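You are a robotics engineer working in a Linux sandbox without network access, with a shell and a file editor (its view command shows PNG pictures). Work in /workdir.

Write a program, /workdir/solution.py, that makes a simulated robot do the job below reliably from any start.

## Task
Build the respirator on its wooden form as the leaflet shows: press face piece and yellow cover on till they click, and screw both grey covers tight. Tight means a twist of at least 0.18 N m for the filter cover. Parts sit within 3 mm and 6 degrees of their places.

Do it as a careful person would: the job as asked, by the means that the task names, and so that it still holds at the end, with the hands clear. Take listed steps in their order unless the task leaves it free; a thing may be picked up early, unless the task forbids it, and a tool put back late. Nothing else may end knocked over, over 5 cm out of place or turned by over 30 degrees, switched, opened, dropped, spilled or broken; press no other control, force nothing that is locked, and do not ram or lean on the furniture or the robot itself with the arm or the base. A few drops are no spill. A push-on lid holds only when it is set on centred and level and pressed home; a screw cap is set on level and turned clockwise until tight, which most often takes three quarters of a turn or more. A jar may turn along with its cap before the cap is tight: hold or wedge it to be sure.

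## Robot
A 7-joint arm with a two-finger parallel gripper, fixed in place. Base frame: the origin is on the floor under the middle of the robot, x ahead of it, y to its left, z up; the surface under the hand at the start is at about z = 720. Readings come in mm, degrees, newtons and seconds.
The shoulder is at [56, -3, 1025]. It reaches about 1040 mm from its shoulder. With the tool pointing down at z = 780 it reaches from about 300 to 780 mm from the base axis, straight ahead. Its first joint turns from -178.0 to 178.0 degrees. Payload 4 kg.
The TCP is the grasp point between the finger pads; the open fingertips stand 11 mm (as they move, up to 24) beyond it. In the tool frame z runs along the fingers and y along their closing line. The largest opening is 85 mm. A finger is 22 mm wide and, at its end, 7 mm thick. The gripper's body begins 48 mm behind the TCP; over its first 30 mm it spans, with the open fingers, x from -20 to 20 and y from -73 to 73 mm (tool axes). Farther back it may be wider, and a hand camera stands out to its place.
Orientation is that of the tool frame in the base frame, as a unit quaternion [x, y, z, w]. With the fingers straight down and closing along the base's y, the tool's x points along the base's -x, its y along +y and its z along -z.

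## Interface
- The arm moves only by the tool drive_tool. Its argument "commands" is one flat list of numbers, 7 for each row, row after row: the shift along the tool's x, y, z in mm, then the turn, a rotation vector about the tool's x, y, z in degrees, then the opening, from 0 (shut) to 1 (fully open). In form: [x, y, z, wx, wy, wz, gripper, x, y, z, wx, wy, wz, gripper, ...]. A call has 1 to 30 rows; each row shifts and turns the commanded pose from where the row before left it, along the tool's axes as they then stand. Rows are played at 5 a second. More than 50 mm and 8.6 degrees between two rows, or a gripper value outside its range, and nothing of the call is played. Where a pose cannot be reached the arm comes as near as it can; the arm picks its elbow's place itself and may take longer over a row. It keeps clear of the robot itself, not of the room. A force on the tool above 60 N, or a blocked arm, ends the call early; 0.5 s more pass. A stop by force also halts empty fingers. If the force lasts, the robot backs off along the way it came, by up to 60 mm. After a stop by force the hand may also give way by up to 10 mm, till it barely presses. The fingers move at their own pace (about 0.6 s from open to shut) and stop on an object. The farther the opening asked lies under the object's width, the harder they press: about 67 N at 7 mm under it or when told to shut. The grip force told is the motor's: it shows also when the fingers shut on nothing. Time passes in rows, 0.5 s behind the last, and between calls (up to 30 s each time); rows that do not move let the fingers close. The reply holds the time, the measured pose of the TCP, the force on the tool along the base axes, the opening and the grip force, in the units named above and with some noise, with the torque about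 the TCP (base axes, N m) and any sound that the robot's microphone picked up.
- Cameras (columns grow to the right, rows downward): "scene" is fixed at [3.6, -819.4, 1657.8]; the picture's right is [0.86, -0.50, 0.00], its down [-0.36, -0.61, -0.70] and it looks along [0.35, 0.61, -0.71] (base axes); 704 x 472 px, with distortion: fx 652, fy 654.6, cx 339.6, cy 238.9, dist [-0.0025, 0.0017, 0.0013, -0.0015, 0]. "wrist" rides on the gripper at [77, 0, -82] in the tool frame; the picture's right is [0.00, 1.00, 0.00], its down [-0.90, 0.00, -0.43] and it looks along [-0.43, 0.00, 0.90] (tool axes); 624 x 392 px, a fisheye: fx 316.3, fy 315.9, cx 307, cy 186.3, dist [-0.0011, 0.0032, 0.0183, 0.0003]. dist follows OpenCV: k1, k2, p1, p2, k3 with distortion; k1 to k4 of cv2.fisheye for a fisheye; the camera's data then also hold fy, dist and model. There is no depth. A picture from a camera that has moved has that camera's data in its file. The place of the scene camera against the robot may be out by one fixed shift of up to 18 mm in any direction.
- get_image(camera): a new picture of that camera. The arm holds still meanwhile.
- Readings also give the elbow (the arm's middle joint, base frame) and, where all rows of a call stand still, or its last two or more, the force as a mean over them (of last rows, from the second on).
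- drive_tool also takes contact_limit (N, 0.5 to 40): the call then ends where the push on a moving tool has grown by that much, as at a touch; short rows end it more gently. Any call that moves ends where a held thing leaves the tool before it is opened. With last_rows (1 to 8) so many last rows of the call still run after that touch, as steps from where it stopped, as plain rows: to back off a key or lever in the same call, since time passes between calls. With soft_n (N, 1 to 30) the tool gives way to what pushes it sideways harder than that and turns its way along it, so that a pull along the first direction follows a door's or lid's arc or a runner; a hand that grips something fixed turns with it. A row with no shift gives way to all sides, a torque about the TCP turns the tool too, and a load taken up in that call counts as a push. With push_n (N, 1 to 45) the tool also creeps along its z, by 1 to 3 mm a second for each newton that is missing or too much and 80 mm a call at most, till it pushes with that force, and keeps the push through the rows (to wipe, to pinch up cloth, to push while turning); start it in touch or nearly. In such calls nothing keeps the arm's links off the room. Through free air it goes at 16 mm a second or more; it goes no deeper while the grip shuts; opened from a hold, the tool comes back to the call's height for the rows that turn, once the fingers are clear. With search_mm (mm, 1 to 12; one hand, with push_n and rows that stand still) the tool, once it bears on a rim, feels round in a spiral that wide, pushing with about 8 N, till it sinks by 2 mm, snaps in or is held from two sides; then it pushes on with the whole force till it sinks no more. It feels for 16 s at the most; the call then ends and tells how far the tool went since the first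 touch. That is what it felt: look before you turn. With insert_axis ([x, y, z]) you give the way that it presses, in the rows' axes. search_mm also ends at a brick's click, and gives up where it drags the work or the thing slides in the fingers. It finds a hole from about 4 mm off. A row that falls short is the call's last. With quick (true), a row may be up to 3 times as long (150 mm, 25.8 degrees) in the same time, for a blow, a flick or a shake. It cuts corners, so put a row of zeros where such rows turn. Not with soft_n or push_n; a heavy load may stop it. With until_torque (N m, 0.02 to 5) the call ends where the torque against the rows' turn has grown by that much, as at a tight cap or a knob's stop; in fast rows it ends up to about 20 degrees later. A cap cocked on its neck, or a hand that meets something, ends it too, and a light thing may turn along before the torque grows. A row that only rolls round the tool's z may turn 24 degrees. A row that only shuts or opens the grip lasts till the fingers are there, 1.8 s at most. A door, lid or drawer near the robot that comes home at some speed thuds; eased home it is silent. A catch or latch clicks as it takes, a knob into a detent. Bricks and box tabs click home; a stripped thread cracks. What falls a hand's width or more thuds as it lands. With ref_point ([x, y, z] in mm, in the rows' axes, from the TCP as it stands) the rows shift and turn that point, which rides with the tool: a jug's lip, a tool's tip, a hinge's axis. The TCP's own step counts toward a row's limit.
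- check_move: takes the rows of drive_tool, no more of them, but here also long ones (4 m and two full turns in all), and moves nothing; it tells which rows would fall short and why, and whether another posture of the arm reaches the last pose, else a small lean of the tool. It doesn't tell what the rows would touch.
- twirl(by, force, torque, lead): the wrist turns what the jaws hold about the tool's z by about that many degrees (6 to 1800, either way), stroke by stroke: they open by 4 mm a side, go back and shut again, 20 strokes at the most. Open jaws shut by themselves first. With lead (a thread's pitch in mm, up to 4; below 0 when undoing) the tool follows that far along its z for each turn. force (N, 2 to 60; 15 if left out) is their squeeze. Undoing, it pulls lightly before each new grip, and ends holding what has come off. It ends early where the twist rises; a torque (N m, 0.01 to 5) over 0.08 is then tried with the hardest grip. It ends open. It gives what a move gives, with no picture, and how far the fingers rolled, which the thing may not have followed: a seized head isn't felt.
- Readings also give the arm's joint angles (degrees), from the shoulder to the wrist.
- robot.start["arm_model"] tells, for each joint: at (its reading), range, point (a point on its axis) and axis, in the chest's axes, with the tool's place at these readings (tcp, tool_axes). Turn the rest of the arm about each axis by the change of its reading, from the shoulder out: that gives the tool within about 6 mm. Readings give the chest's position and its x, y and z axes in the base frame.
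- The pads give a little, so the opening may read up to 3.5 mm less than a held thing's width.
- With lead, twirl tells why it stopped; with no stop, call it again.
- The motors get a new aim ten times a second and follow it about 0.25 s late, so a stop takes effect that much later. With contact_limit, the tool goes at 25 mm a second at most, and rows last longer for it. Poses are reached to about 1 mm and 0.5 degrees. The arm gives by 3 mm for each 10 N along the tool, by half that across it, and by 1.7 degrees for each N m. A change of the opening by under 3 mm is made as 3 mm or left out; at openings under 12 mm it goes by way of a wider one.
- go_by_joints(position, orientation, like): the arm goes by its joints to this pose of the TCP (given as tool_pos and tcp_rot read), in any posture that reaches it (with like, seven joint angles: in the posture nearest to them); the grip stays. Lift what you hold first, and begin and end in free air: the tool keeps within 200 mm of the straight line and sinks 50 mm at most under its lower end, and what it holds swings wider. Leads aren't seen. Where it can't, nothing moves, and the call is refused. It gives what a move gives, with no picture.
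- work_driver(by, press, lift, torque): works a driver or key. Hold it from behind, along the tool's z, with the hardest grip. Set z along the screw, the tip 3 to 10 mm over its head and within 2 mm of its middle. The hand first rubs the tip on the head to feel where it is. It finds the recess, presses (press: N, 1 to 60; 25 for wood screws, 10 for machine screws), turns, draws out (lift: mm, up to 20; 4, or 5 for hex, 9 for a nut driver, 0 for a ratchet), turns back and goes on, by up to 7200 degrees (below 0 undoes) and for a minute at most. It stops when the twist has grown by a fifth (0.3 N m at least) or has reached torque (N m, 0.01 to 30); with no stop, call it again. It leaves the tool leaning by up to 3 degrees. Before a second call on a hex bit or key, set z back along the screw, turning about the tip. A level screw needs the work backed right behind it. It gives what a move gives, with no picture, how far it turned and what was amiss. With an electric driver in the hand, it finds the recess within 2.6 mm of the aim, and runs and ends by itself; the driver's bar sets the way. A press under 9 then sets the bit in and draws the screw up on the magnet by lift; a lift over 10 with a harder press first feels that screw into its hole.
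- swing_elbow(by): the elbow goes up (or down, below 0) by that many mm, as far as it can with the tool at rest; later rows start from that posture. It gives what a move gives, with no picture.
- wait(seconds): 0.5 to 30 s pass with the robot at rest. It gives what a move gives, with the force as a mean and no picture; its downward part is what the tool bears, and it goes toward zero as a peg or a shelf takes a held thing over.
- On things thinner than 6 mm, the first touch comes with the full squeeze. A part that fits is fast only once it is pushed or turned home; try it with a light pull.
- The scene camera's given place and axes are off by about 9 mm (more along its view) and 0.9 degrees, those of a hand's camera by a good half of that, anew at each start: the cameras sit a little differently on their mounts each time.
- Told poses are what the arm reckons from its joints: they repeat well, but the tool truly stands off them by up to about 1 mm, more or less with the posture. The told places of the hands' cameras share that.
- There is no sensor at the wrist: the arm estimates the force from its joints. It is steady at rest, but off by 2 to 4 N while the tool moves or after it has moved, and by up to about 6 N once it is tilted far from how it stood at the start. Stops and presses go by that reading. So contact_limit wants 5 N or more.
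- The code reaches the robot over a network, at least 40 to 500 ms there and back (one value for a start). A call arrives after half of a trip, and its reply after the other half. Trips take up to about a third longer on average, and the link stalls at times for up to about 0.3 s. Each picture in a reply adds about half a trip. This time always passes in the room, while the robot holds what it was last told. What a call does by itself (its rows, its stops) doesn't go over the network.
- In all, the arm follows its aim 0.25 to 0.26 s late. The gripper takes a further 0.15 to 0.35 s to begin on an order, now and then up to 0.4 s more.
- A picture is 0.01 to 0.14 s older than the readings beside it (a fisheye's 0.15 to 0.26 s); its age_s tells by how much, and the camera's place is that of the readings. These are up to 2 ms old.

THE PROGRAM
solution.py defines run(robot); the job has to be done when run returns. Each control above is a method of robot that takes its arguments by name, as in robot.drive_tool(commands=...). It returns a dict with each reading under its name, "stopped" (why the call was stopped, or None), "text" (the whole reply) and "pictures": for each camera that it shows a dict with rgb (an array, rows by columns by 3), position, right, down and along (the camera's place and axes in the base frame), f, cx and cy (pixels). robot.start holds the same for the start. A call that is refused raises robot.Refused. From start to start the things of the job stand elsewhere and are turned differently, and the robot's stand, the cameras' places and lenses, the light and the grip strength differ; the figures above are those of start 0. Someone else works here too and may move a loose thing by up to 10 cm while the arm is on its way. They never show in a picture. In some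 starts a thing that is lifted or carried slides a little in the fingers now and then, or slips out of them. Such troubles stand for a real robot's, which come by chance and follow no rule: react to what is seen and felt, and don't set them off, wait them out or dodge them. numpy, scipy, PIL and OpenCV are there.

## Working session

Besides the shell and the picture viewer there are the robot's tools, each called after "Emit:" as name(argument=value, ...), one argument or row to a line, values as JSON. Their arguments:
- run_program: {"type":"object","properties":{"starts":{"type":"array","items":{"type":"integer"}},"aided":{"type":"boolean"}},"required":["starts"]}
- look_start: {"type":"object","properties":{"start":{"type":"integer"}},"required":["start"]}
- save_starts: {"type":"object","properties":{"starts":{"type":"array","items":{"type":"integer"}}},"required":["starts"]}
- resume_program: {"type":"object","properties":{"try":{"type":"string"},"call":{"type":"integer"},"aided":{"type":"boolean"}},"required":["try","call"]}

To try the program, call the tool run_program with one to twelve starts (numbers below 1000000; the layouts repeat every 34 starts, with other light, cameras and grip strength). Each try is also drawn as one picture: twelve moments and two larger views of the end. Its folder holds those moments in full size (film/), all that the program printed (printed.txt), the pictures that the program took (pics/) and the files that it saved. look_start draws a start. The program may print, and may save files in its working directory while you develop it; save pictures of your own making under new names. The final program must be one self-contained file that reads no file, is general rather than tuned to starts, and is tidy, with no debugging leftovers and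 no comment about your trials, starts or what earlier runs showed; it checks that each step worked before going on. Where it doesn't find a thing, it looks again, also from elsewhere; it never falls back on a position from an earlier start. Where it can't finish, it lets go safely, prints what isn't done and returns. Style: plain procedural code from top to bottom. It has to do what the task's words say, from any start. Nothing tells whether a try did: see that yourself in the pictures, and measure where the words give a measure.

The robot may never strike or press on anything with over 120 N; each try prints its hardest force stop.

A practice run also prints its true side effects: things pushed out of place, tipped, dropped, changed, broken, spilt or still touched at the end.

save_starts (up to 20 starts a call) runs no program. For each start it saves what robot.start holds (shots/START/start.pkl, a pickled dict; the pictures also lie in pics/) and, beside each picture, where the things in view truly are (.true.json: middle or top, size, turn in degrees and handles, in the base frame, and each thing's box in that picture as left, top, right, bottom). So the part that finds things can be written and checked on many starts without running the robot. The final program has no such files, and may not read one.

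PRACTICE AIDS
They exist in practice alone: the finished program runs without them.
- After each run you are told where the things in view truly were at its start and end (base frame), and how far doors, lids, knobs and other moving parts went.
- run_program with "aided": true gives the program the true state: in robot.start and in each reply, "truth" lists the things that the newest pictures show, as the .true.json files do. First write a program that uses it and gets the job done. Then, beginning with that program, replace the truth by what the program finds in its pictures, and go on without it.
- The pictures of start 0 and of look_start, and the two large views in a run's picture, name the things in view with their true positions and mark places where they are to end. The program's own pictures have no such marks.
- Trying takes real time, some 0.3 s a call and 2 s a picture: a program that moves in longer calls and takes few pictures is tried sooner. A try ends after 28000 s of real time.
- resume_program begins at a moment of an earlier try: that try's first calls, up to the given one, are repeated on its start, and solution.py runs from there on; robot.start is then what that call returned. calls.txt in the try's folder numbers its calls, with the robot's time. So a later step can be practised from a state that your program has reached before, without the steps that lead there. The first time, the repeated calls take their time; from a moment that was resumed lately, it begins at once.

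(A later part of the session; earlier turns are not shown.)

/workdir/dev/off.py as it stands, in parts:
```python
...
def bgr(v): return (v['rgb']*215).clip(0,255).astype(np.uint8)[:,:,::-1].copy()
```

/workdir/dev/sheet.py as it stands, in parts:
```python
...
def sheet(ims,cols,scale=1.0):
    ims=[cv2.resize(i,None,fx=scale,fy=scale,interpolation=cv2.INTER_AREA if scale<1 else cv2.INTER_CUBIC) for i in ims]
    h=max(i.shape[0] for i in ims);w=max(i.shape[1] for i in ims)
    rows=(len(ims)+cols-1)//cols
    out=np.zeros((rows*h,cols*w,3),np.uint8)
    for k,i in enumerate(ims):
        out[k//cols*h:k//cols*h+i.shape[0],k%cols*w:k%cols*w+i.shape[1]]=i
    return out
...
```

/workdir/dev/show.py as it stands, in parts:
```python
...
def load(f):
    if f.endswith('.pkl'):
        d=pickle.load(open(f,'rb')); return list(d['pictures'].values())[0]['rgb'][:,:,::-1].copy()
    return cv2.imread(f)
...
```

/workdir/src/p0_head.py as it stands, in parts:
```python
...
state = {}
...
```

```bash
cd /workdir && ls . src dev runs && cat src/p0_head.py src/p1_arm.py
```

```text
.:
dev
pics
runs
shots
solution.py
src
start0

dev:
a.jpg
all_scene.jpg
all_wrist.jpg
b.jpg
base.py
base2.py
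build.sh
c.jpg
col.py
dl9.npy
geo1.py
geo2.py
geo3.py
geo4.py
geo5.py
geo6.py
geo7.py
geo8.py
geo9.py
off.py
r1.py
sheet.py
show.py
t1.py
vis.py

runs:
002_start1
003_start9
004_start9
005_start9
006_start9
007_start9
008_start9
009_start9
010_start9
011_start9
012_start1
012_start14
012_start2
012_start9

src:
p0_head.py
p1_arm.py
p2_cam.py
p3_fit.py
p4_survey.py
"""Build the respirator on its wooden form, in the order of the leaflet.

Lengths are in mm, angles in degrees, places in the base frame. A pose of a part is
[x, y, z of its foot, turn, tilt about x, tilt about y]. The hand's heading is the
direction in which its camera looks across the table.
"""
import cv2
import numpy as np
from scipy.ndimage import gaussian_filter1d
from scipy.optimize import least_squares
from scipy.spatial.transform import Rotation

TABLE = 720.0
CAMERA_AT = np.array([77.0, 0.0, -82.0])
BOARD_HALF, BOARD_THICK, FORM_TOP = 84.9, 9.8, 43.5
CUP_APART, OUTLET_BACK = 44.0, 52.0
NEAR, FAR, WHOLE = 1, -1, 0

# Round edges of each part: ahead, left, radius, height, and the half that the camera sees.
RINGS = {
    "valve disc": [(0, 0, 12.5, 2, FAR), (0, 0, 12.5, 0, NEAR)],
    "filter": [(0, 0, 24, 22, FAR), (0, 0, 24, 20, NEAR), (0, 0, 9, 22, NEAR), (0, 0, 9, 20, FAR)],
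    "grey cover": [(0, 0, 29.5, 23.7, FAR), (0, 0, 29.5, 0, NEAR), (0, 0, 27.6, 23.7, WHOLE),
                   (0, 0, 19.3, 23.7, WHOLE), (0, 0, 16.6, 23.7, WHOLE), (0, 0, 8.2, 23.7, WHOLE)],
    "yellow cover": [(0, 0, 19, 21.7, FAR), (0, 0, 19, 0, NEAR), (0, 0, 17.2, 21.7, WHOLE)],
    "face piece": [ring for left in (-CUP_APART, CUP_APART) for ring in (
        (0, left, 27, 61.5, FAR), (0, left, 27, 42, NEAR), (0, left, 24.8, 61.5, FAR), (0, left, 13.2, 49.7, WHOLE))]
    + [(-OUTLET_BACK, 0, 16.3, 54, FAR), (-OUTLET_BACK, 0, 13.3, 54, FAR), (-OUTLET_BACK, 0, 19.3, 42, NEAR)],
}

# Hue range and least saturation of each colour, against the white of the table.
COLOURS = {
    "wood": (24, 46, 0.22), "orange": (8, 38, 0.55), "yellow": (41, 62, 0.45),
    "pink": (305, 350, 0.3), "blue": (195, 222, 0.25),
}

state = {}


class Unfinished(Exception):
    """A step could not be done."""


def unit(angle):
    return np.array([np.cos(np.radians(angle)), np.sin(np.radians(angle))])


def bearing(vector):
    return np.degrees(np.arctan2(vector[1], vector[0]))


def wrap(angle):
    return (angle + 180) % 360 - 180


def rotation(vector):
    return Rotation.from_rotvec(vector, degrees=True).as_matrix()


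def beside(pose, ahead, left):
    """The point on the plan that lies so far ahead and to the left of a pose."""
    return pose[:2] + ahead * unit(pose[3]) + left * unit(pose[3] + 90)


# ---------------------------------------------------------------- the arm

def tool_axes(heading, lean=0.0):
    """Fingers down; a positive lean swings their tips toward the heading."""
    return rotation([0, 0, heading]) @ rotation([0, -lean, 0]) @ np.diag([-1.0, 1.0, -1.0])


def tip_length(opening):
    """How far the fingertips stand beyond the TCP at an opening."""
    return np.interp(opening, [0, 13, 25, 38, 50, 59, 72, 85], [24, 24.3, 23.9, 22.8, 21, 19, 15.5, 11])


def note(reply):
    state["reply"] = reply
    state["at"] = np.array(reply["tool_pos"], float)
    state["axes"] = Rotation.from_quat(reply["tcp_rot"]).as_matrix()
    state["heard"] += [line for line in reply["text"].splitlines() if line.startswith("heard")]
    return reply


def outward(place):
    """The heading at which the wrist is in the middle of its range over a place."""
    return bearing(place[:2] - state["shoulder"][:2]) + 180


def adopt_pose():
    """Take the measured pose as the commanded one, with the wrist's winding."""
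    axes, roll = state["axes"], state["reply"]["joint angles"][6]
    heading = bearing(axes[:, 1]) - 90
    turn = wrap(heading - outward(state["at"]))
    if abs(turn) > 90 and turn * roll < 0:
        turn += 360 * np.sign(roll)
    state["aim"], state["aim_axes"] = state["at"].copy(), axes
    state["heading"] = outward(state["at"]) + turn
    state["lean"] = np.degrees(np.arcsin(axes[:2, 2] @ unit(heading)))
    state["opening"] = min(85.0, state["reply"]["grip_width"])


def move(place=None, heading=None, lean=None, opening=None, step=40.0, rest=0, **options):
    """Go in a straight line; the heading is reached the way that the wrist allows."""
    start, axes = state["aim"], state["aim_axes"]
    place = start if place is None else np.array(place, float)
    heading = state["heading"] if heading is None else outward(place) + wrap(heading - outward(place))
    lean = state["lean"] if lean is None else lean
    if opening is not None:
        state["opening"] = opening
    way, turn, tip = place - start, heading - state["heading"], lean - state["lean"]
    count = int(np.ceil(max(np.linalg.norm(way) / step, np.hypot(turn, tip) / 8, 1)))
    rows, poses = [], [axes]
    for i in range(1, count + 1):
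        poses.append(tool_axes(state["heading"] + turn * i / count, state["lean"] + tip * i / count))
        spin = Rotation.from_matrix(poses[-2].T @ poses[-1]).as_rotvec(degrees=True)
        rows.append([*(poses[-2].T @ way / count), *spin, state["opening"] / 85])
    rows += [[0, 0, 0, 0, 0, 0, state["opening"] / 85]] * rest
    for first in range(0, len(rows), 30):
        commands = [float(value) for row in rows[first:first + 30] for value in row]
        reply = note(state["robot"].drive_tool(commands=commands, **options))
        if reply["stopped"]:
            break
    state.update(aim=place, aim_axes=poses[-1], heading=heading, lean=lean)
    if reply["stopped"] or "push_n" in options:
        opening = state["opening"]
        if abs(turn) + abs(tip) > 1 or "until_torque" in options:
            adopt_pose()
        elif "push_n" in options or not way.any():
            state["aim"] = state["at"].copy()
        else:
            state["aim"] = start + way * (way @ (state["at"] - start)) / (way @ way)
        state["opening"] = opening
    return reply


def rise(height, **options):
    return move([*state["aim"][:2], height], **options)


def reachable(place, axes):
    span = np.linalg.norm(place - state["hand_length"] * axes[:, 2] - state["shoulder"])
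    return state["span"][0] <= span <= state["span"][1]


def measure_arm(start):
    """Shoulder, hand length and the comfortable range from shoulder to wrist."""
    model = start["arm_model"]
    points = np.array(model["point"]) + start["chest position"]
    state["shoulder"] = np.array([*points[0, :2], points[1, 2]])
    state["hand_length"] = np.linalg.norm(np.array(model["tcp"]) - model["point"][5])
    upper, fore = np.linalg.norm(points[3] - points[1]), np.linalg.norm(points[5] - points[3])
    state["span"] = [np.linalg.norm(upper * unit(0) + fore * unit(bend)) for bend in (142, 26)]


def unwind(place):
    """Go by the joints into the plain posture, elbow up and camera outward."""
    heading = outward(place)
    try:
        note(state["robot"].go_by_joints(
            position=[float(value) for value in place],
            orientation=Rotation.from_matrix(tool_axes(heading)).as_quat().tolist(),
            like=[float(heading - 180), 20.0, 0.0, 85.0, 0.0, 75.0, 0.0]))
    except state["robot"].Refused:
        move(place, heading, 0)
        return
    state.update(aim=np.array(place, float), aim_axes=tool_axes(heading), heading=heading, lean=0.0)
```

```bash
cd /workdir && cat src/p2_cam.py src/p3_fit.py src/p4_survey.py dev/r1.py dev/build.sh dev/off.py dev/show.py
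```

```text
# ---------------------------------------------------------------- pictures

def make_view(picture):
    """A picture with its colours referred to the white of the table."""
    left, _, right = np.linalg.svd(np.array([picture["right"], picture["down"], picture["along"]], float).T)
    rgb = picture["rgb"].astype(np.float32)
    least = rgb.min(axis=2)
    rgb /= np.median(rgb[least >= np.percentile(least, 88)], axis=0)
    return {**picture, "told_axes": left @ right, "rgb": rgb, "tone": np.sqrt(rgb + 0.01),
            "hsv": cv2.cvtColor(cv2.GaussianBlur(rgb, (0, 0), 0.7), cv2.COLOR_RGB2HSV),
            "hand": (state["at"], state["axes"], state["reply"]["grip_width"])}


def look(camera="wrist"):
    return make_view(state["robot"].get_image(camera=camera)["pictures"][camera])


def camera_pose(view):
    """The told pose of a camera; for the wrist, with its mounting error taken out."""
    place, axes = np.array(view["position"], float), view["told_axes"]
    if view["model"] != "fisheye":
        return place, axes
    return place + axes @ state["mount"][:3], axes @ rotation(state["mount"][3:])


def project(view, points):
    place, axes = camera_pose(view)
    local = (points - place) @ axes
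    across, k = np.hypot(local[..., 0], local[..., 1]) + 1e-9, view["dist"]
    if view["model"] == "fisheye":
        angle = np.arctan2(across, local[..., 2])
        square = angle * angle
        scale = angle * (1 + square * (k[0] + square * (k[1] + square * (k[2] + square * k[3])))) / across
    else:
        scale = 1 / np.maximum(local[..., 2], 1)
    return np.stack([view["cx"] + view["f"] * scale * local[..., 0],
                     view["cy"] + view["fy"] * scale * local[..., 1]], axis=-1)


def sample(image, pixels, method=cv2.INTER_LINEAR):
    pixels = pixels.astype(np.float32)
    return cv2.remap(image, pixels[..., 0], pixels[..., 1], method)


def open_part(view):
    """Where the picture shows the room and not the fingers."""
    if "open" not in view:
        view["open"] = np.zeros(view["rgb"].shape[:2], np.float32)
        view["open"][4:-4, 4:-4] = 1
        if view["model"] == "fisheye":
            place, axes, opening = view["hand"]
            tip, inner = tip_length(opening), opening / 2
            for side in (-1, 1):
                for shape in ([(inner - 1, tip + 1), (inner + 8, tip + 1), (inner - 1, -25), (inner + 8, -25)],
                              [(inner + 5, tip - 12), (inner + 16, tip - 12), (inner, -30), (inner + 22, -30)]):
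                    corners = np.array([[x, side * y, z] for y, z in shape for x in (-13, 13)])
                    outline = cv2.convexHull(project(view, place + corners @ axes.T).astype(np.int32))
                    cv2.fillConvexPoly(view["open"], outline, 0)
            knuckles = int(project(view, place + axes @ [15, inner, tip - 34])[1])
            columns = np.abs(np.arange(view["open"].shape[1]) - view["cx"]) > 2.4 * inner
            view["open"][knuckles:, columns] = 0
    return view["open"]


def coloured(view, colour):
    hue, saturation, value = cv2.split(view["hsv"])
    if colour == "grey":
        mask = (saturation < 0.25) & (value < 0.74) & (value > 0.12)
    elif colour == "black":
        mask = (value < 0.5) & (saturation * value < 0.07)
    elif colour == "white":
        mask = (saturation < 0.16) & (value > 0.5)
    else:
        low, high, least = COLOURS[colour]
        mask = (hue > low) & (hue < high) & (saturation > least) & (value > 0.08)
    return mask.astype(np.float32)


def plan_grid(centre, half, pitch, height):
    steps = np.arange(-half, half + 1e-6, pitch)
    x, y = np.meshgrid(centre[0] + steps, centre[1] + steps)
    return np.stack([x, y, np.full_like(x, height)], axis=-1)


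def share(plan, seen, shape):
    """For each place, the share of a shape laid there that has a colour, and that is seen."""
    shape = shape.astype(np.float32) / shape.sum()
    cover = cv2.filter2D(seen, -1, shape, borderType=cv2.BORDER_CONSTANT)
    return cv2.filter2D(plan * seen, -1, shape, borderType=cv2.BORDER_CONSTANT) / np.maximum(cover, 0.05), cover


def spot_form(view):
    """Score and rough pose of the wooden square that is best seen in a picture."""
    grid = plan_grid([450, 0], 800, 5, TABLE + BOARD_THICK)
    pixels = project(view, grid)
    wood, seen = sample(coloured(view, "wood"), pixels), sample(open_part(view), pixels)
    local, best = plan_grid([0, 0], 165, 5, 0)[..., :2], (0.0, None)
    for turn in range(0, 90, 5):
        reach = np.maximum(np.abs(local @ unit(turn)), np.abs(local @ unit(turn + 90)))
        inside, cover = share(wood, seen, reach < BOARD_HALF)
        around, cover_around = share(wood, seen, (reach > BOARD_HALF) & (reach < BOARD_HALF + 30))
        score = (inside - 1.5 * around) * (cover > 0.7) * (cover_around > 0.6)
        if score.max() > best[0]:
            x, y, _ = grid.reshape(-1, 3)[score.argmax()]
            best = (score.max(), np.array([x, y, TABLE, turn, 0, 0]))
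    return best


# ---------------------------------------------------------------- fitting outlines to edges

def pose_axes(pose):
    return rotation([pose[4], pose[5], 0]) @ rotation([0, 0, pose[3]])


def outline(kind, eye):
    """Points on the edges of a thing and their outward normals, for an eye in its own frame."""
    points, normals = [], []
    if kind == "board":
        for side in range(0, 360, 90):
            normal = np.array([*unit(side), 0])
            height = 0 if eye @ normal > BOARD_HALF else BOARD_THICK
            for along in np.linspace(-78, 78, 40):
                points.append(BOARD_HALF * normal + [*(along * unit(side + 90)), height])
                normals.append(normal)
    elif kind == "form":
        cos, sin = unit(np.arange(0, 360, 4))
        points = np.stack([56.2 * cos - 1.7, 37.6 * sin * (1 - 0.39 * cos), np.full_like(cos, FORM_TOP)], axis=1)
        normals = np.cross(np.roll(points, -1, axis=0) - np.roll(points, 1, axis=0), [0, 0, 1])
    else:
        for ahead, left, radius, height, side in RINGS[kind]:
            for angle in np.linspace(0, 360, int(30 + 1.5 * radius), endpoint=False):
                normal = np.array([*unit(angle), 0])
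                point = radius * normal + [ahead, left, height]
                if side * (normal @ (eye - point)) >= 0:
                    points.append(point)
                    normals.append(normal)
    return np.array(points), np.array(normals) / np.linalg.norm(normals, axis=1, keepdims=True)


def find_edges(view, kind, pose, reach, slack):
    """Match an outline to a picture: shift it by up to reach pixels, then each point by up to slack."""
    axes = pose_axes(pose)
    points, normals = outline(kind, (camera_pose(view)[0] - pose[:3]) @ axes)
    pixels = project(view, pose[:3] + points @ axes.T)
    along = project(view, pose[:3] + (points + 0.1 * np.cross(normals, [0, 0, 1])) @ axes.T) - pixels
    along /= np.linalg.norm(along, axis=1, keepdims=True)
    across = along[:, ::-1] * [-1, 1]
    seen = sample(open_part(view), pixels[None])[0] > 0.9
    steps = np.arange(-reach - slack - 2, reach + slack + 2.01, 0.25)
    lines = pixels[:, None] + steps[:, None] * across[:, None]
    profile = sum(sample(view["tone"], lines + k * along[:, None], cv2.INTER_CUBIC) for k in (-1, 0, 1)) / 3
    slope = 4 * gaussian_filter1d(profile, 2.5, axis=1, order=1)
    strength = np.linalg.norm(slope + 1.0 * (slope - slope.mean(axis=2, keepdims=True)), axis=2) * seen[:, None]
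    shifts = plan_grid([0, 0], reach, 0.5, 0)[..., :2].reshape(-1, 2)
    offsets = shifts[np.linalg.norm(shifts, axis=1) <= reach] @ across.T
    each = np.arange(len(points))
    votes = np.sqrt(strength)[each, np.rint((offsets - steps[0]) * 4).astype(int)].sum(axis=1)
    window = np.abs(steps - offsets[votes.argmax()][:, None]) <= slack
    best = np.clip((strength * window).argmax(axis=1), 1, len(steps) - 2)
    before, peak, after = (strength[each, best + k] for k in (-1, 0, 1))
    offset = steps[best] + 0.125 * np.clip((before - after) / (before - 2 * peak + after - 1e-9), -1, 1)
    weight = np.clip(peak / 0.06, 0, 1) * (peak >= before) * (peak >= after) * (peak > 0.008)
    return {"view": view, "points": points, "pixels": pixels + offset[:, None] * across,
            "across": across, "weight": weight, "seen": seen}


def misfit(edges, pose):
    pixels = project(edges["view"], pose[:3] + edges["points"] @ pose_axes(pose).T)
    return ((pixels - edges["pixels"]) * edges["across"]).sum(axis=1)


def fit(views, kind, guess, freedom, reach=10, calibrate=False):
    """Refine a pose from pictures, and tell what share of the outline lies on edges.

    freedom holds, row by row, the changes of pose that are to be expected. With
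    calibrate, the wrist camera's mounting error is refined along with the pose.
    """
    freedom, count = np.array(freedom, float), len(freedom)
    mount_spread = np.array([5, 5, 6, 0.6, 0.6, 0.6])
    values = np.concatenate([np.zeros(count), state["mount"] / mount_spread if calibrate else []])

    def apply(values):
        if calibrate:
            state["mount"] = values[count:] * mount_spread
        return guess + values[:count] @ freedom

    def errors(values):
        pose = apply(values)
        scaled = np.concatenate([misfit(edges, pose) * edges["weight"] for edges in found]) / spread
        return np.concatenate([np.sign(scaled) * np.sqrt(np.log1p(scaled ** 2)), values])

    for shift, slack in ((reach, max(2, reach / 4)), (min(reach, 3), 2), (1, 1.5), (0.5, 1.25)):
        found = [find_edges(view, kind, apply(values), shift, slack) for view in views]
        spread = max(0.5, shift / 3)
        values = least_squares(errors, values, max_nfev=25).x
    pose = apply(values)
    hits = sum(((np.abs(misfit(edges, pose)) < 0.9) * (edges["weight"] > 0.3)).sum() for edges in found)
    return pose, hits / max(sum(edges["seen"].sum() for edges in found), 20)


def on_table(turning=False):
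    return [[20, 0, 0, 0, 0, 0], [0, 20, 0, 0, 0, 0]] + turning * [[0, 0, 0, 10, 0, 0]]


# ---------------------------------------------------------------- getting to know the table

def look_from(place, height, heading):
    """Take a picture with the camera over a place, or as near to that as the arm reaches."""
    axes = tool_axes(heading)
    target = np.array([*(place - (axes @ CAMERA_AT)[:2]), height])
    for _ in range(60):
        if reachable(target, axes):
            break
        away = target[:2] - state["shoulder"][:2]
        target[:2] += 8 * np.sign(450 - np.linalg.norm(away)) * away / np.linalg.norm(away)
    move(target, heading, 0, rest=1)
    return look()


def find_form(start):
    """Rough pose of the form: from the first pictures, else from a sweep over the table."""
    score, form = max((spot_form(make_view(picture)) for picture in start["pictures"].values()), key=lambda f: f[0])
    directions = [0, 35, -35, 70, -70]
    for _ in range(len(directions) + 1):
        place = form[:2] if score > 0.55 else state["shoulder"][:2] + 480 * unit(directions.pop(0))
        heading = outward(place)
        if "unwound" not in state:
            state["unwound"] = True
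            unwind(np.array([*(state["shoulder"][:2] - 430 * unit(heading)), TABLE + 300]))
        score, form = spot_form(look_from(place - 70 * unit(heading), TABLE + 290, heading))
        if score > 0.7 and np.linalg.norm(form[:2] - place) < 120:
            return form
        if score <= 0.55:
            score, form = spot_form(look("scene"))
        if score <= 0.55 and not directions:
            break
    raise Unfinished("the wooden form was not found")


def calibrate(form):
    """Look at the form from several sides: that gives its pose and the camera's mounting error."""
    views = []
    for turn, height in ((0, 250), (-90, 150), (0, 130), (90, 150)):
        heading = outward(form) + turn
        views.append(look_from(form[:2] - 0.2 * (height + 80) * unit(heading), TABLE + height, heading))
    form, _ = fit(views[:1], "board", form, on_table(True), reach=16)
    form, _ = fit(views, "board", form, on_table(True), reach=24, calibrate=True)
    form, quality = fit(views, "board", form, on_table(True), reach=4, calibrate=True)
    if quality < 0.6:
        raise Unfinished("the wooden form was not seen clearly")
    ways = [form + [0, 0, 0, turn, 0, 0] for turn in range(0, 360, 90)]
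    return max(ways, key=lambda way: sum(find_edges(view, "form", way, 1, 1)["weight"].sum() for view in views))


import pickle
np.set_printoptions(precision=2,suppress=True,linewidth=200)
def run(robot):
    state.update(robot=robot,heard=[],mount=np.zeros(6)); note(robot.start); measure_arm(robot.start); adopt_pose()
    form=find_form(robot.start); form=calibrate(form)
    print('form',form,'mount',state['mount'],state['reply']['joint angles'])
    views=[]
    for left,turn in((-330,90),(-250,90),(-170,90),(170,-90),(250,-90),(330,-90)):
        views.append(look_from(beside(form,-20,left),TABLE+290,form[3]+turn))
        if state['reply']['stopped']: print(state['reply']['stopped'])
    views.append(look_from(beside(form,100,0),TABLE+290,form[3]+180))
    pickle.dump(dict(form=form,mount=state['mount'],views=[{k:v for k,v in w.items() if k not in('tone','hsv','open')}|{'rgb':w['rgb'].astype(np.float16)} for w in views],truth=robot.get_image(camera='scene')['truth']),open('survey.pkl','wb'))
#!/bin/bash
cd /workdir; cat src/p*.py "$@" > solution.py
import pickle,json,glob,numpy as np,cv2,sys,time
sys.path.insert(0,'/workdir/dev')
from sheet import sheet
np.set_printoptions(precision=2,suppress=True,linewidth=200)
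for f in sorted(glob.glob('/workdir/src/p*.py')): exec(compile(open(f).read(),f,'exec'))
state.update(heard=[],mount=np.zeros(6))
def bgr(v): return (v['rgb']*215).clip(0,255).astype(np.uint8)[:,:,::-1].copy()
import sys,pickle,cv2,numpy as np
sys.path.insert(0,'/workdir/dev')
from sheet import sheet
def load(f):
    if f.endswith('.pkl'):
        d=pickle.load(open(f,'rb')); return list(d['pictures'].values())[0]['rgb'][:,:,::-1].copy()
    return cv2.imread(f)
if __name__=='__main__':
    out,cols,scale=sys.argv[1],int(sys.argv[2]),float(sys.argv[3])
    ims=[]
    for f in sys.argv[4:]:
        crop=None
        if ':' in f: f,c=f.split(':'); crop=[int(x) for x in c.split(',')]
        im=load(f)
        if crop: im=im[crop[1]:crop[3],crop[0]:crop[2]].copy()
        ims.append(im)
    cv2.imwrite(out,sheet(ims,cols,scale))
```

```bash
cd /workdir && cat dev/sheet.py; python3 -c "
import pickle,json
d=pickle.load(open('runs/012_start9/survey.pkl','rb'))
for t in d['truth']: print(t)
print(d['views'][0].keys())
"; ls shots/0 shots/0/pics; cat shots/0/pics/*scene.true.json | head -c 3000
```

```text
import pickle,sys,cv2,numpy as np
def sheet(ims,cols,scale=1.0):
    ims=[cv2.resize(i,None,fx=scale,fy=scale,interpolation=cv2.INTER_AREA if scale<1 else cv2.INTER_CUBIC) for i in ims]
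    h=max(i.shape[0] for i in ims);w=max(i.shape[1] for i in ims)
    rows=(len(ims)+cols-1)//cols
    out=np.zeros((rows*h,cols*w,3),np.uint8)
    for k,i in enumerate(ims):
        out[k//cols*h:k//cols*h+i.shape[0],k%cols*w:k%cols*w+i.shape[1]]=i
    return out
if __name__=='__main__':
    for cam in ('scene','wrist'):
        ims=[]
        for s in range(20):
            d=pickle.load(open(f'shots/{s}/start.pkl','rb'))
            im=d['pictures'][cam]['rgb'][:,:,::-1].copy()
            cv2.putText(im,str(s),(10,40),0,1.3,(0,0,255),3)
            ims.append(im)
        cv2.imwrite(f'dev/all_{cam}.jpg',sheet(ims,4,0.7))
{'name': 'valve disc', 'centre': [573.0, 66.0, 729.0], 'size': [25.0, 25.0, 18.0], 'yaw': 47.0, 'tilt': 0, 'foot_top_z': [720.0, 738.0]}
{'name': 'valve disc', 'centre': [652.0, 179.0, 729.0], 'size': [25.0, 25.0, 18.0], 'yaw': 46.0, 'tilt': 0, 'foot_top_z': [720.0, 738.0]}
{'name': 'valve disc', 'centre': [613.0, -320.0, 729.0], 'size': [25.0, 25.0, 18.0], 'yaw': -106.0, 'tilt': 0, 'foot_top_z': [720.0, 738.0]}
{'name': 'pleated filter', 'centre': [309.0, -75.0, 731.0], 'size': [48.0, 48.0, 22.0], 'yaw': 111.0, 'tilt': 0, 'foot_top_z': [720.0, 742.0]}
{'name': 'pleated filter', 'centre': [325.0, -446.0, 731.0], 'size': [48.0, 48.0, 22.0], 'yaw': -9.0, 'tilt': 0, 'foot_top_z': [720.0, 742.0]}
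{'name': 'respirator face piece', 'centre': [376.0, 93.0, 751.0], 'size': [142.0, 145.0, 62.0], 'yaw': 39.0, 'tilt': 0, 'foot_top_z': [720.0, 782.0]}
{'name': 'filter cover', 'centre': [417.0, -376.0, 732.0], 'size': [59.0, 59.0, 24.0], 'yaw': -39.0, 'tilt': 0, 'foot_top_z': [720.0, 743.0]}
{'name': 'filter cover', 'centre': [351.0, -227.0, 732.0], 'size': [59.0, 59.0, 24.0], 'yaw': -106.0, 'tilt': 0, 'foot_top_z': [720.0, 743.0]}
{'name': 'outlet cover', 'centre': [601.0, -441.0, 731.0], 'size': [38.0, 38.0, 22.0], 'yaw': -135.0, 'tilt': 0, 'foot_top_z': [720.0, 741.0]}
{'name': 'respirator leaflet', 'centre': [797.0, -222.0, 853.0], 'size': [420.0, 193.0, 265.0], 'yaw': -88.0, 'tilt': 0, 'foot_top_z': [720.0, 985.0]}
dict_keys(['position', 'right', 'down', 'along', 'f', 'cx', 'cy', 'fy', 'dist', 'model', 'age_s', 'rgb', 'told_axes', 'hand'])
shots/0:
pics
start.pkl

shots/0/pics:
000_scene.json
000_scene.png
000_scene.true.json
000_wrist.json
000_wrist.png
000_wrist.true.json
{"time_s": 0.0, "things": [{"name": "valve disc", "centre": [599.0, 97.0, 729.0], "size": [25.0, 25.0, 18.0], "yaw": 122.0, "tilt": 0, "foot_top_z": [720.0, 738.0]}, {"name": "valve disc", "centre": [400.0, -53.0, 729.0], "size": [25.0, 25.0, 18.0], "yaw": -160.0, "tilt": 0, "foot_top_z": [720.0, 738.0], "box": [315, 264, 327, 276]}, {"name": "valve disc", "centre": [445.0, 33.0, 729.0], "size": [25.0, 25.0, 18.0], "yaw": 155.0, "tilt": 0, "foot_top_z": [720.0, 738.0], "box": [314, 230, 326, 241]}, {"name": "pleated filter", "centre": [331.0, -163.0, 731.0], "size": [48.0, 48.0, 22.0], "yaw": 156.0, "tilt": 0, "foot_top_z": [720.0, 742.0], "box": [304, 306, 330, 334]}, {"name": "pleated filter", "centre": [447.0, -358.0, 731.0], "size": [48.0, 48.0, 22.0], "yaw": -121.0, "tilt": 0, "foot_top_z": [720.0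, 742.0], "box": [417, 357, 447, 388]}, {"name": "respirator face piece", "centre": [409.0, 180.0, 751.0], "size": [142.0, 145.0, 62.0], "yaw": -54.0, "tilt": 0, "foot_top_z": [720.0, 782.0], "box": [239, 166, 304, 224]}, {"name": "filter cover", "centre": [595.0, -256.0, 732.0], "size": [59.0, 59.0, 24.0], "yaw": 29.0, "tilt": 0, "foot_top_z": [720.0, 743.0], "box": [448, 282, 482, 314]}, {"name": "filter cover", "centre": [342.0, -276.0, 732.0], "size": [59.0, 59.0, 24.0], "yaw": -161.0, "tilt": 0, "foot_top_z": [720.0, 743.0], "box": [336, 344, 372, 381]}, {"name": "outlet cover", "centre": [582.0, -371.0, 731.0], "size": [38.0, 38.0, 22.0], "yaw": -10.0, "tilt": 0, "foot_top_z": [720.0, 741.0], "box": [487, 333, 512, 358]}, {"name": "glove pack", "centre": [460.0, -480.0, 739.0], "size": [160.0, 54.0, 38.0], "yaw": -1.0, "tilt": 0, "foot_top_z": [720.0, 758.0], "box": [432, 383, 538, 466]}, {"name": "thermometer box", "centre": [460.0, -580.0, 740.0], "size": [170.0, 56.0, 40.0], "yaw": 1.0, "tilt": 0, "foot_top_z": [720.0, 760.0], "box": [472, 427, 587, 487]}]}
```

View /workdir/dev/all_scene.jpg

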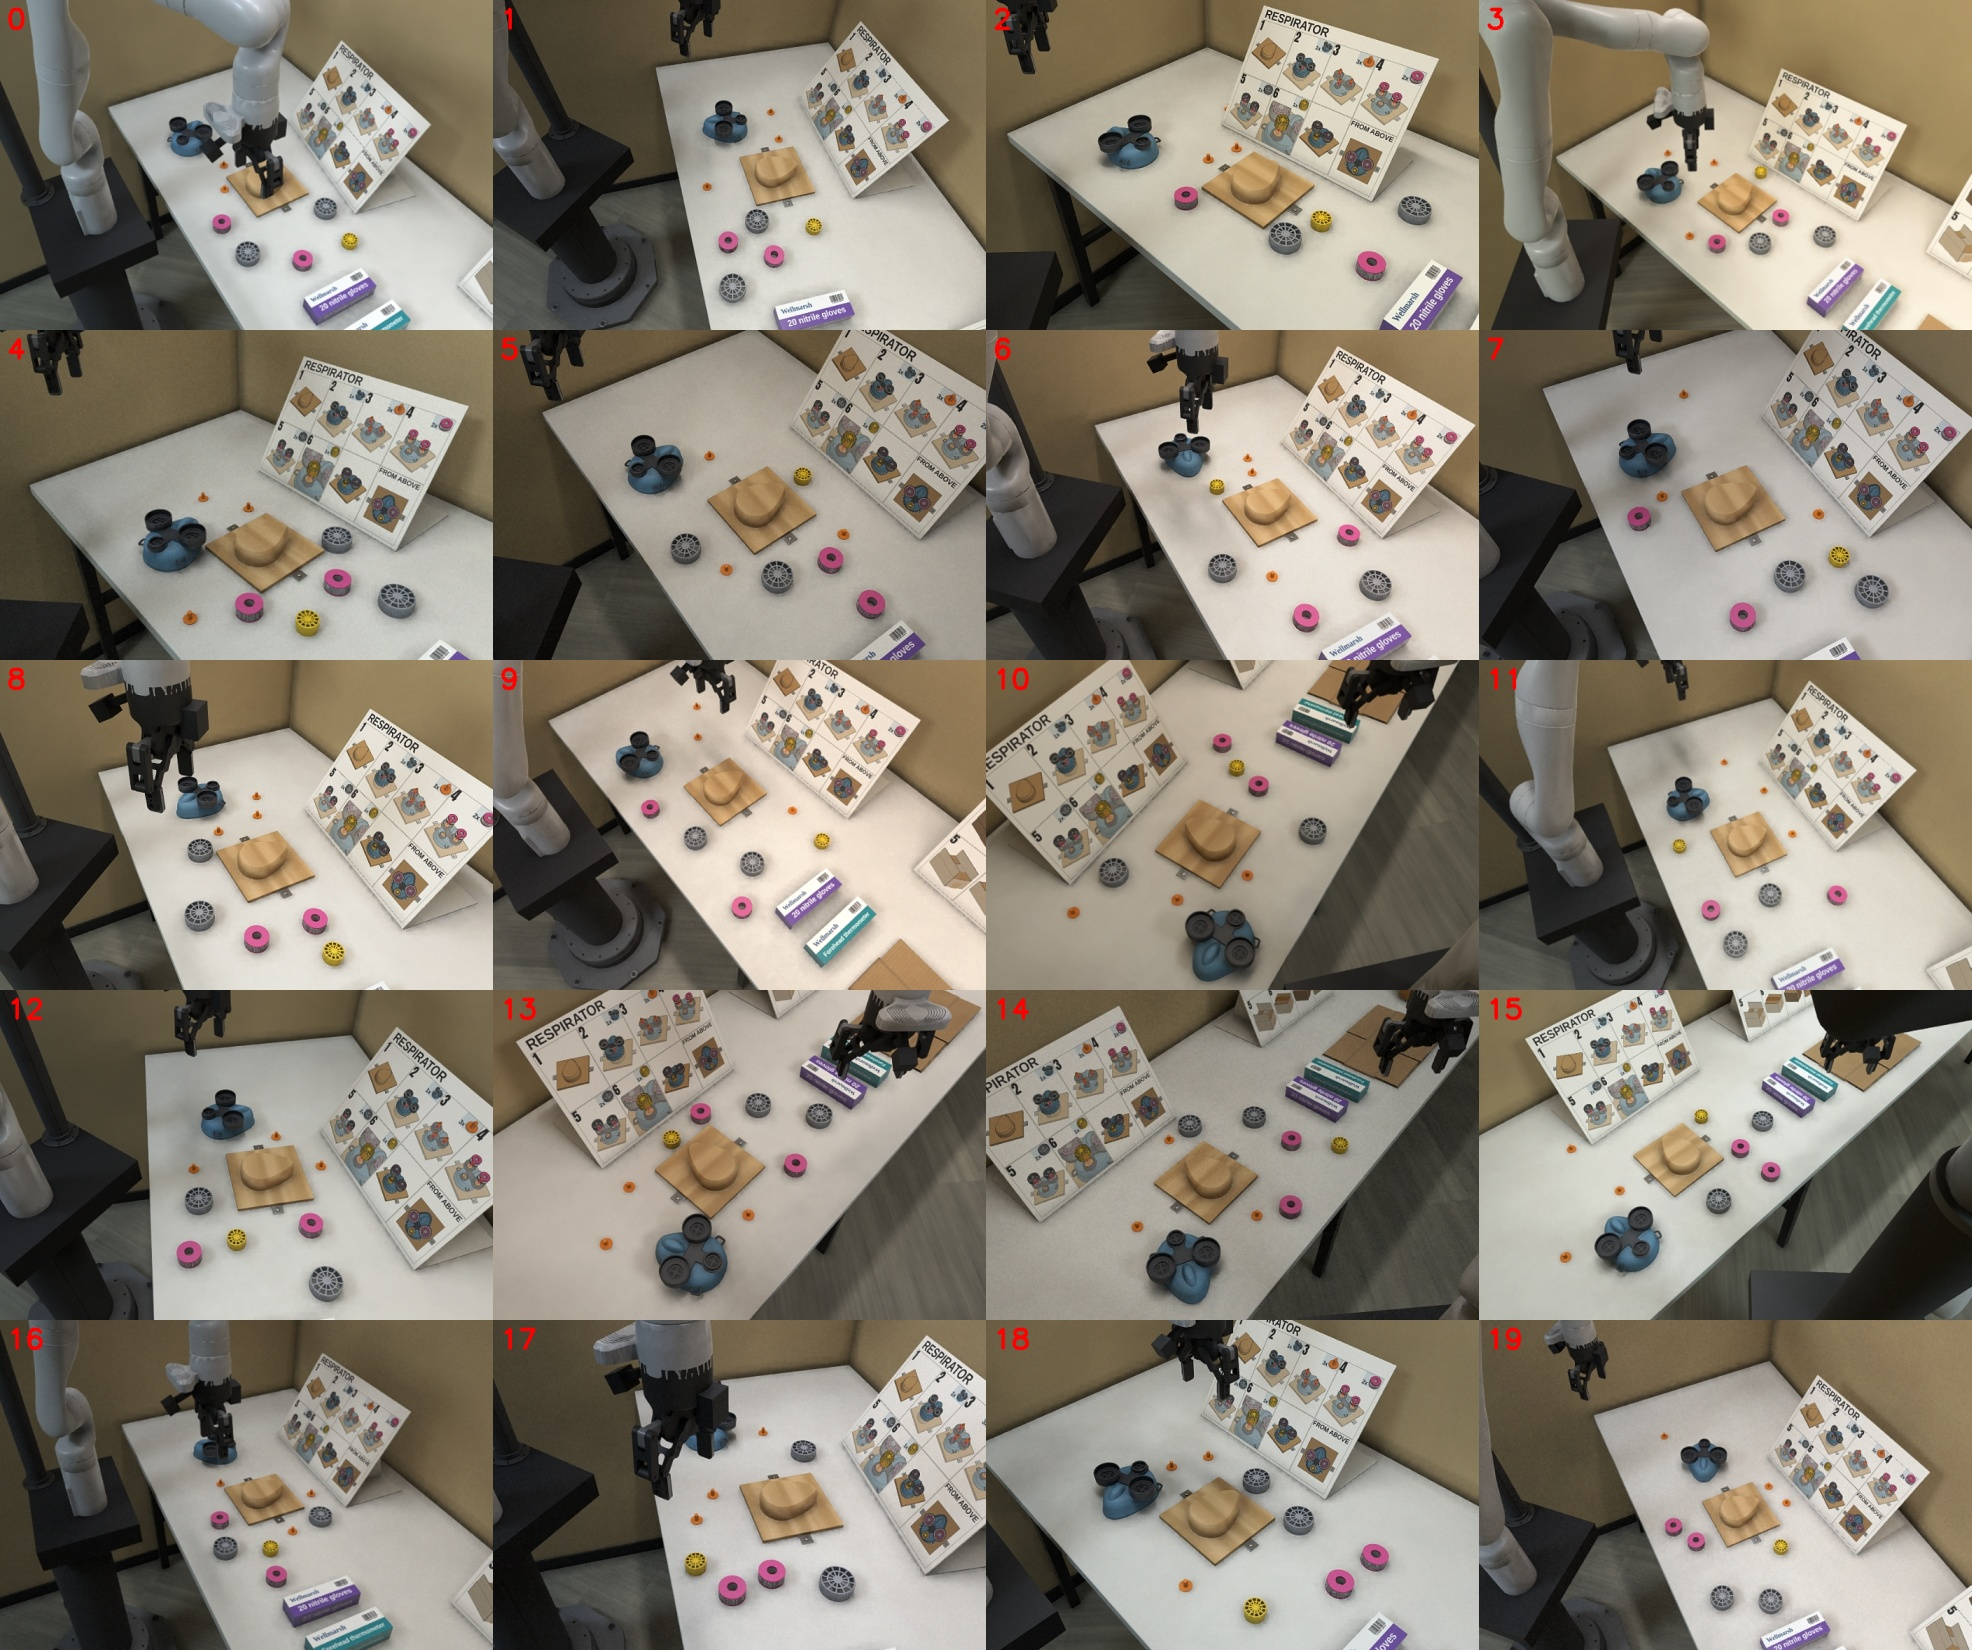

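```bash
cd /workdir && cat > dev/sv.py <<'E'
exec(open('/workdir/dev/off.py').read())
def load_survey(path):
    d=pickle.load(open(path,'rb'))
    for v in d['views']:
        v['rgb']=v['rgb'].astype(np.float32); v['tone']=np.sqrt(v['rgb']+0.01)
        v['hsv']=cv2.cvtColor(cv2.GaussianBlur(v['rgb'],(0,0),0.7),cv2.COLOR_RGB2HSV)
    state['mount']=d['mount']; state['form']=d['form']
    return d
if __name__=='__main__':
    ims=[]
    for p in sys.argv[1:]:
        d=load_survey(p); ims+=[bgr(v) for v in d['views']]+[np.zeros((10,10,3),np.uint8)]
    cv2.imwrite('/workdir/dev/a.jpg',sheet(ims,4,0.75))
E
python3 dev/sv.py runs/012_start9/survey.pkl runs/012_start2/survey.pkl
```

```text
(no output)
```

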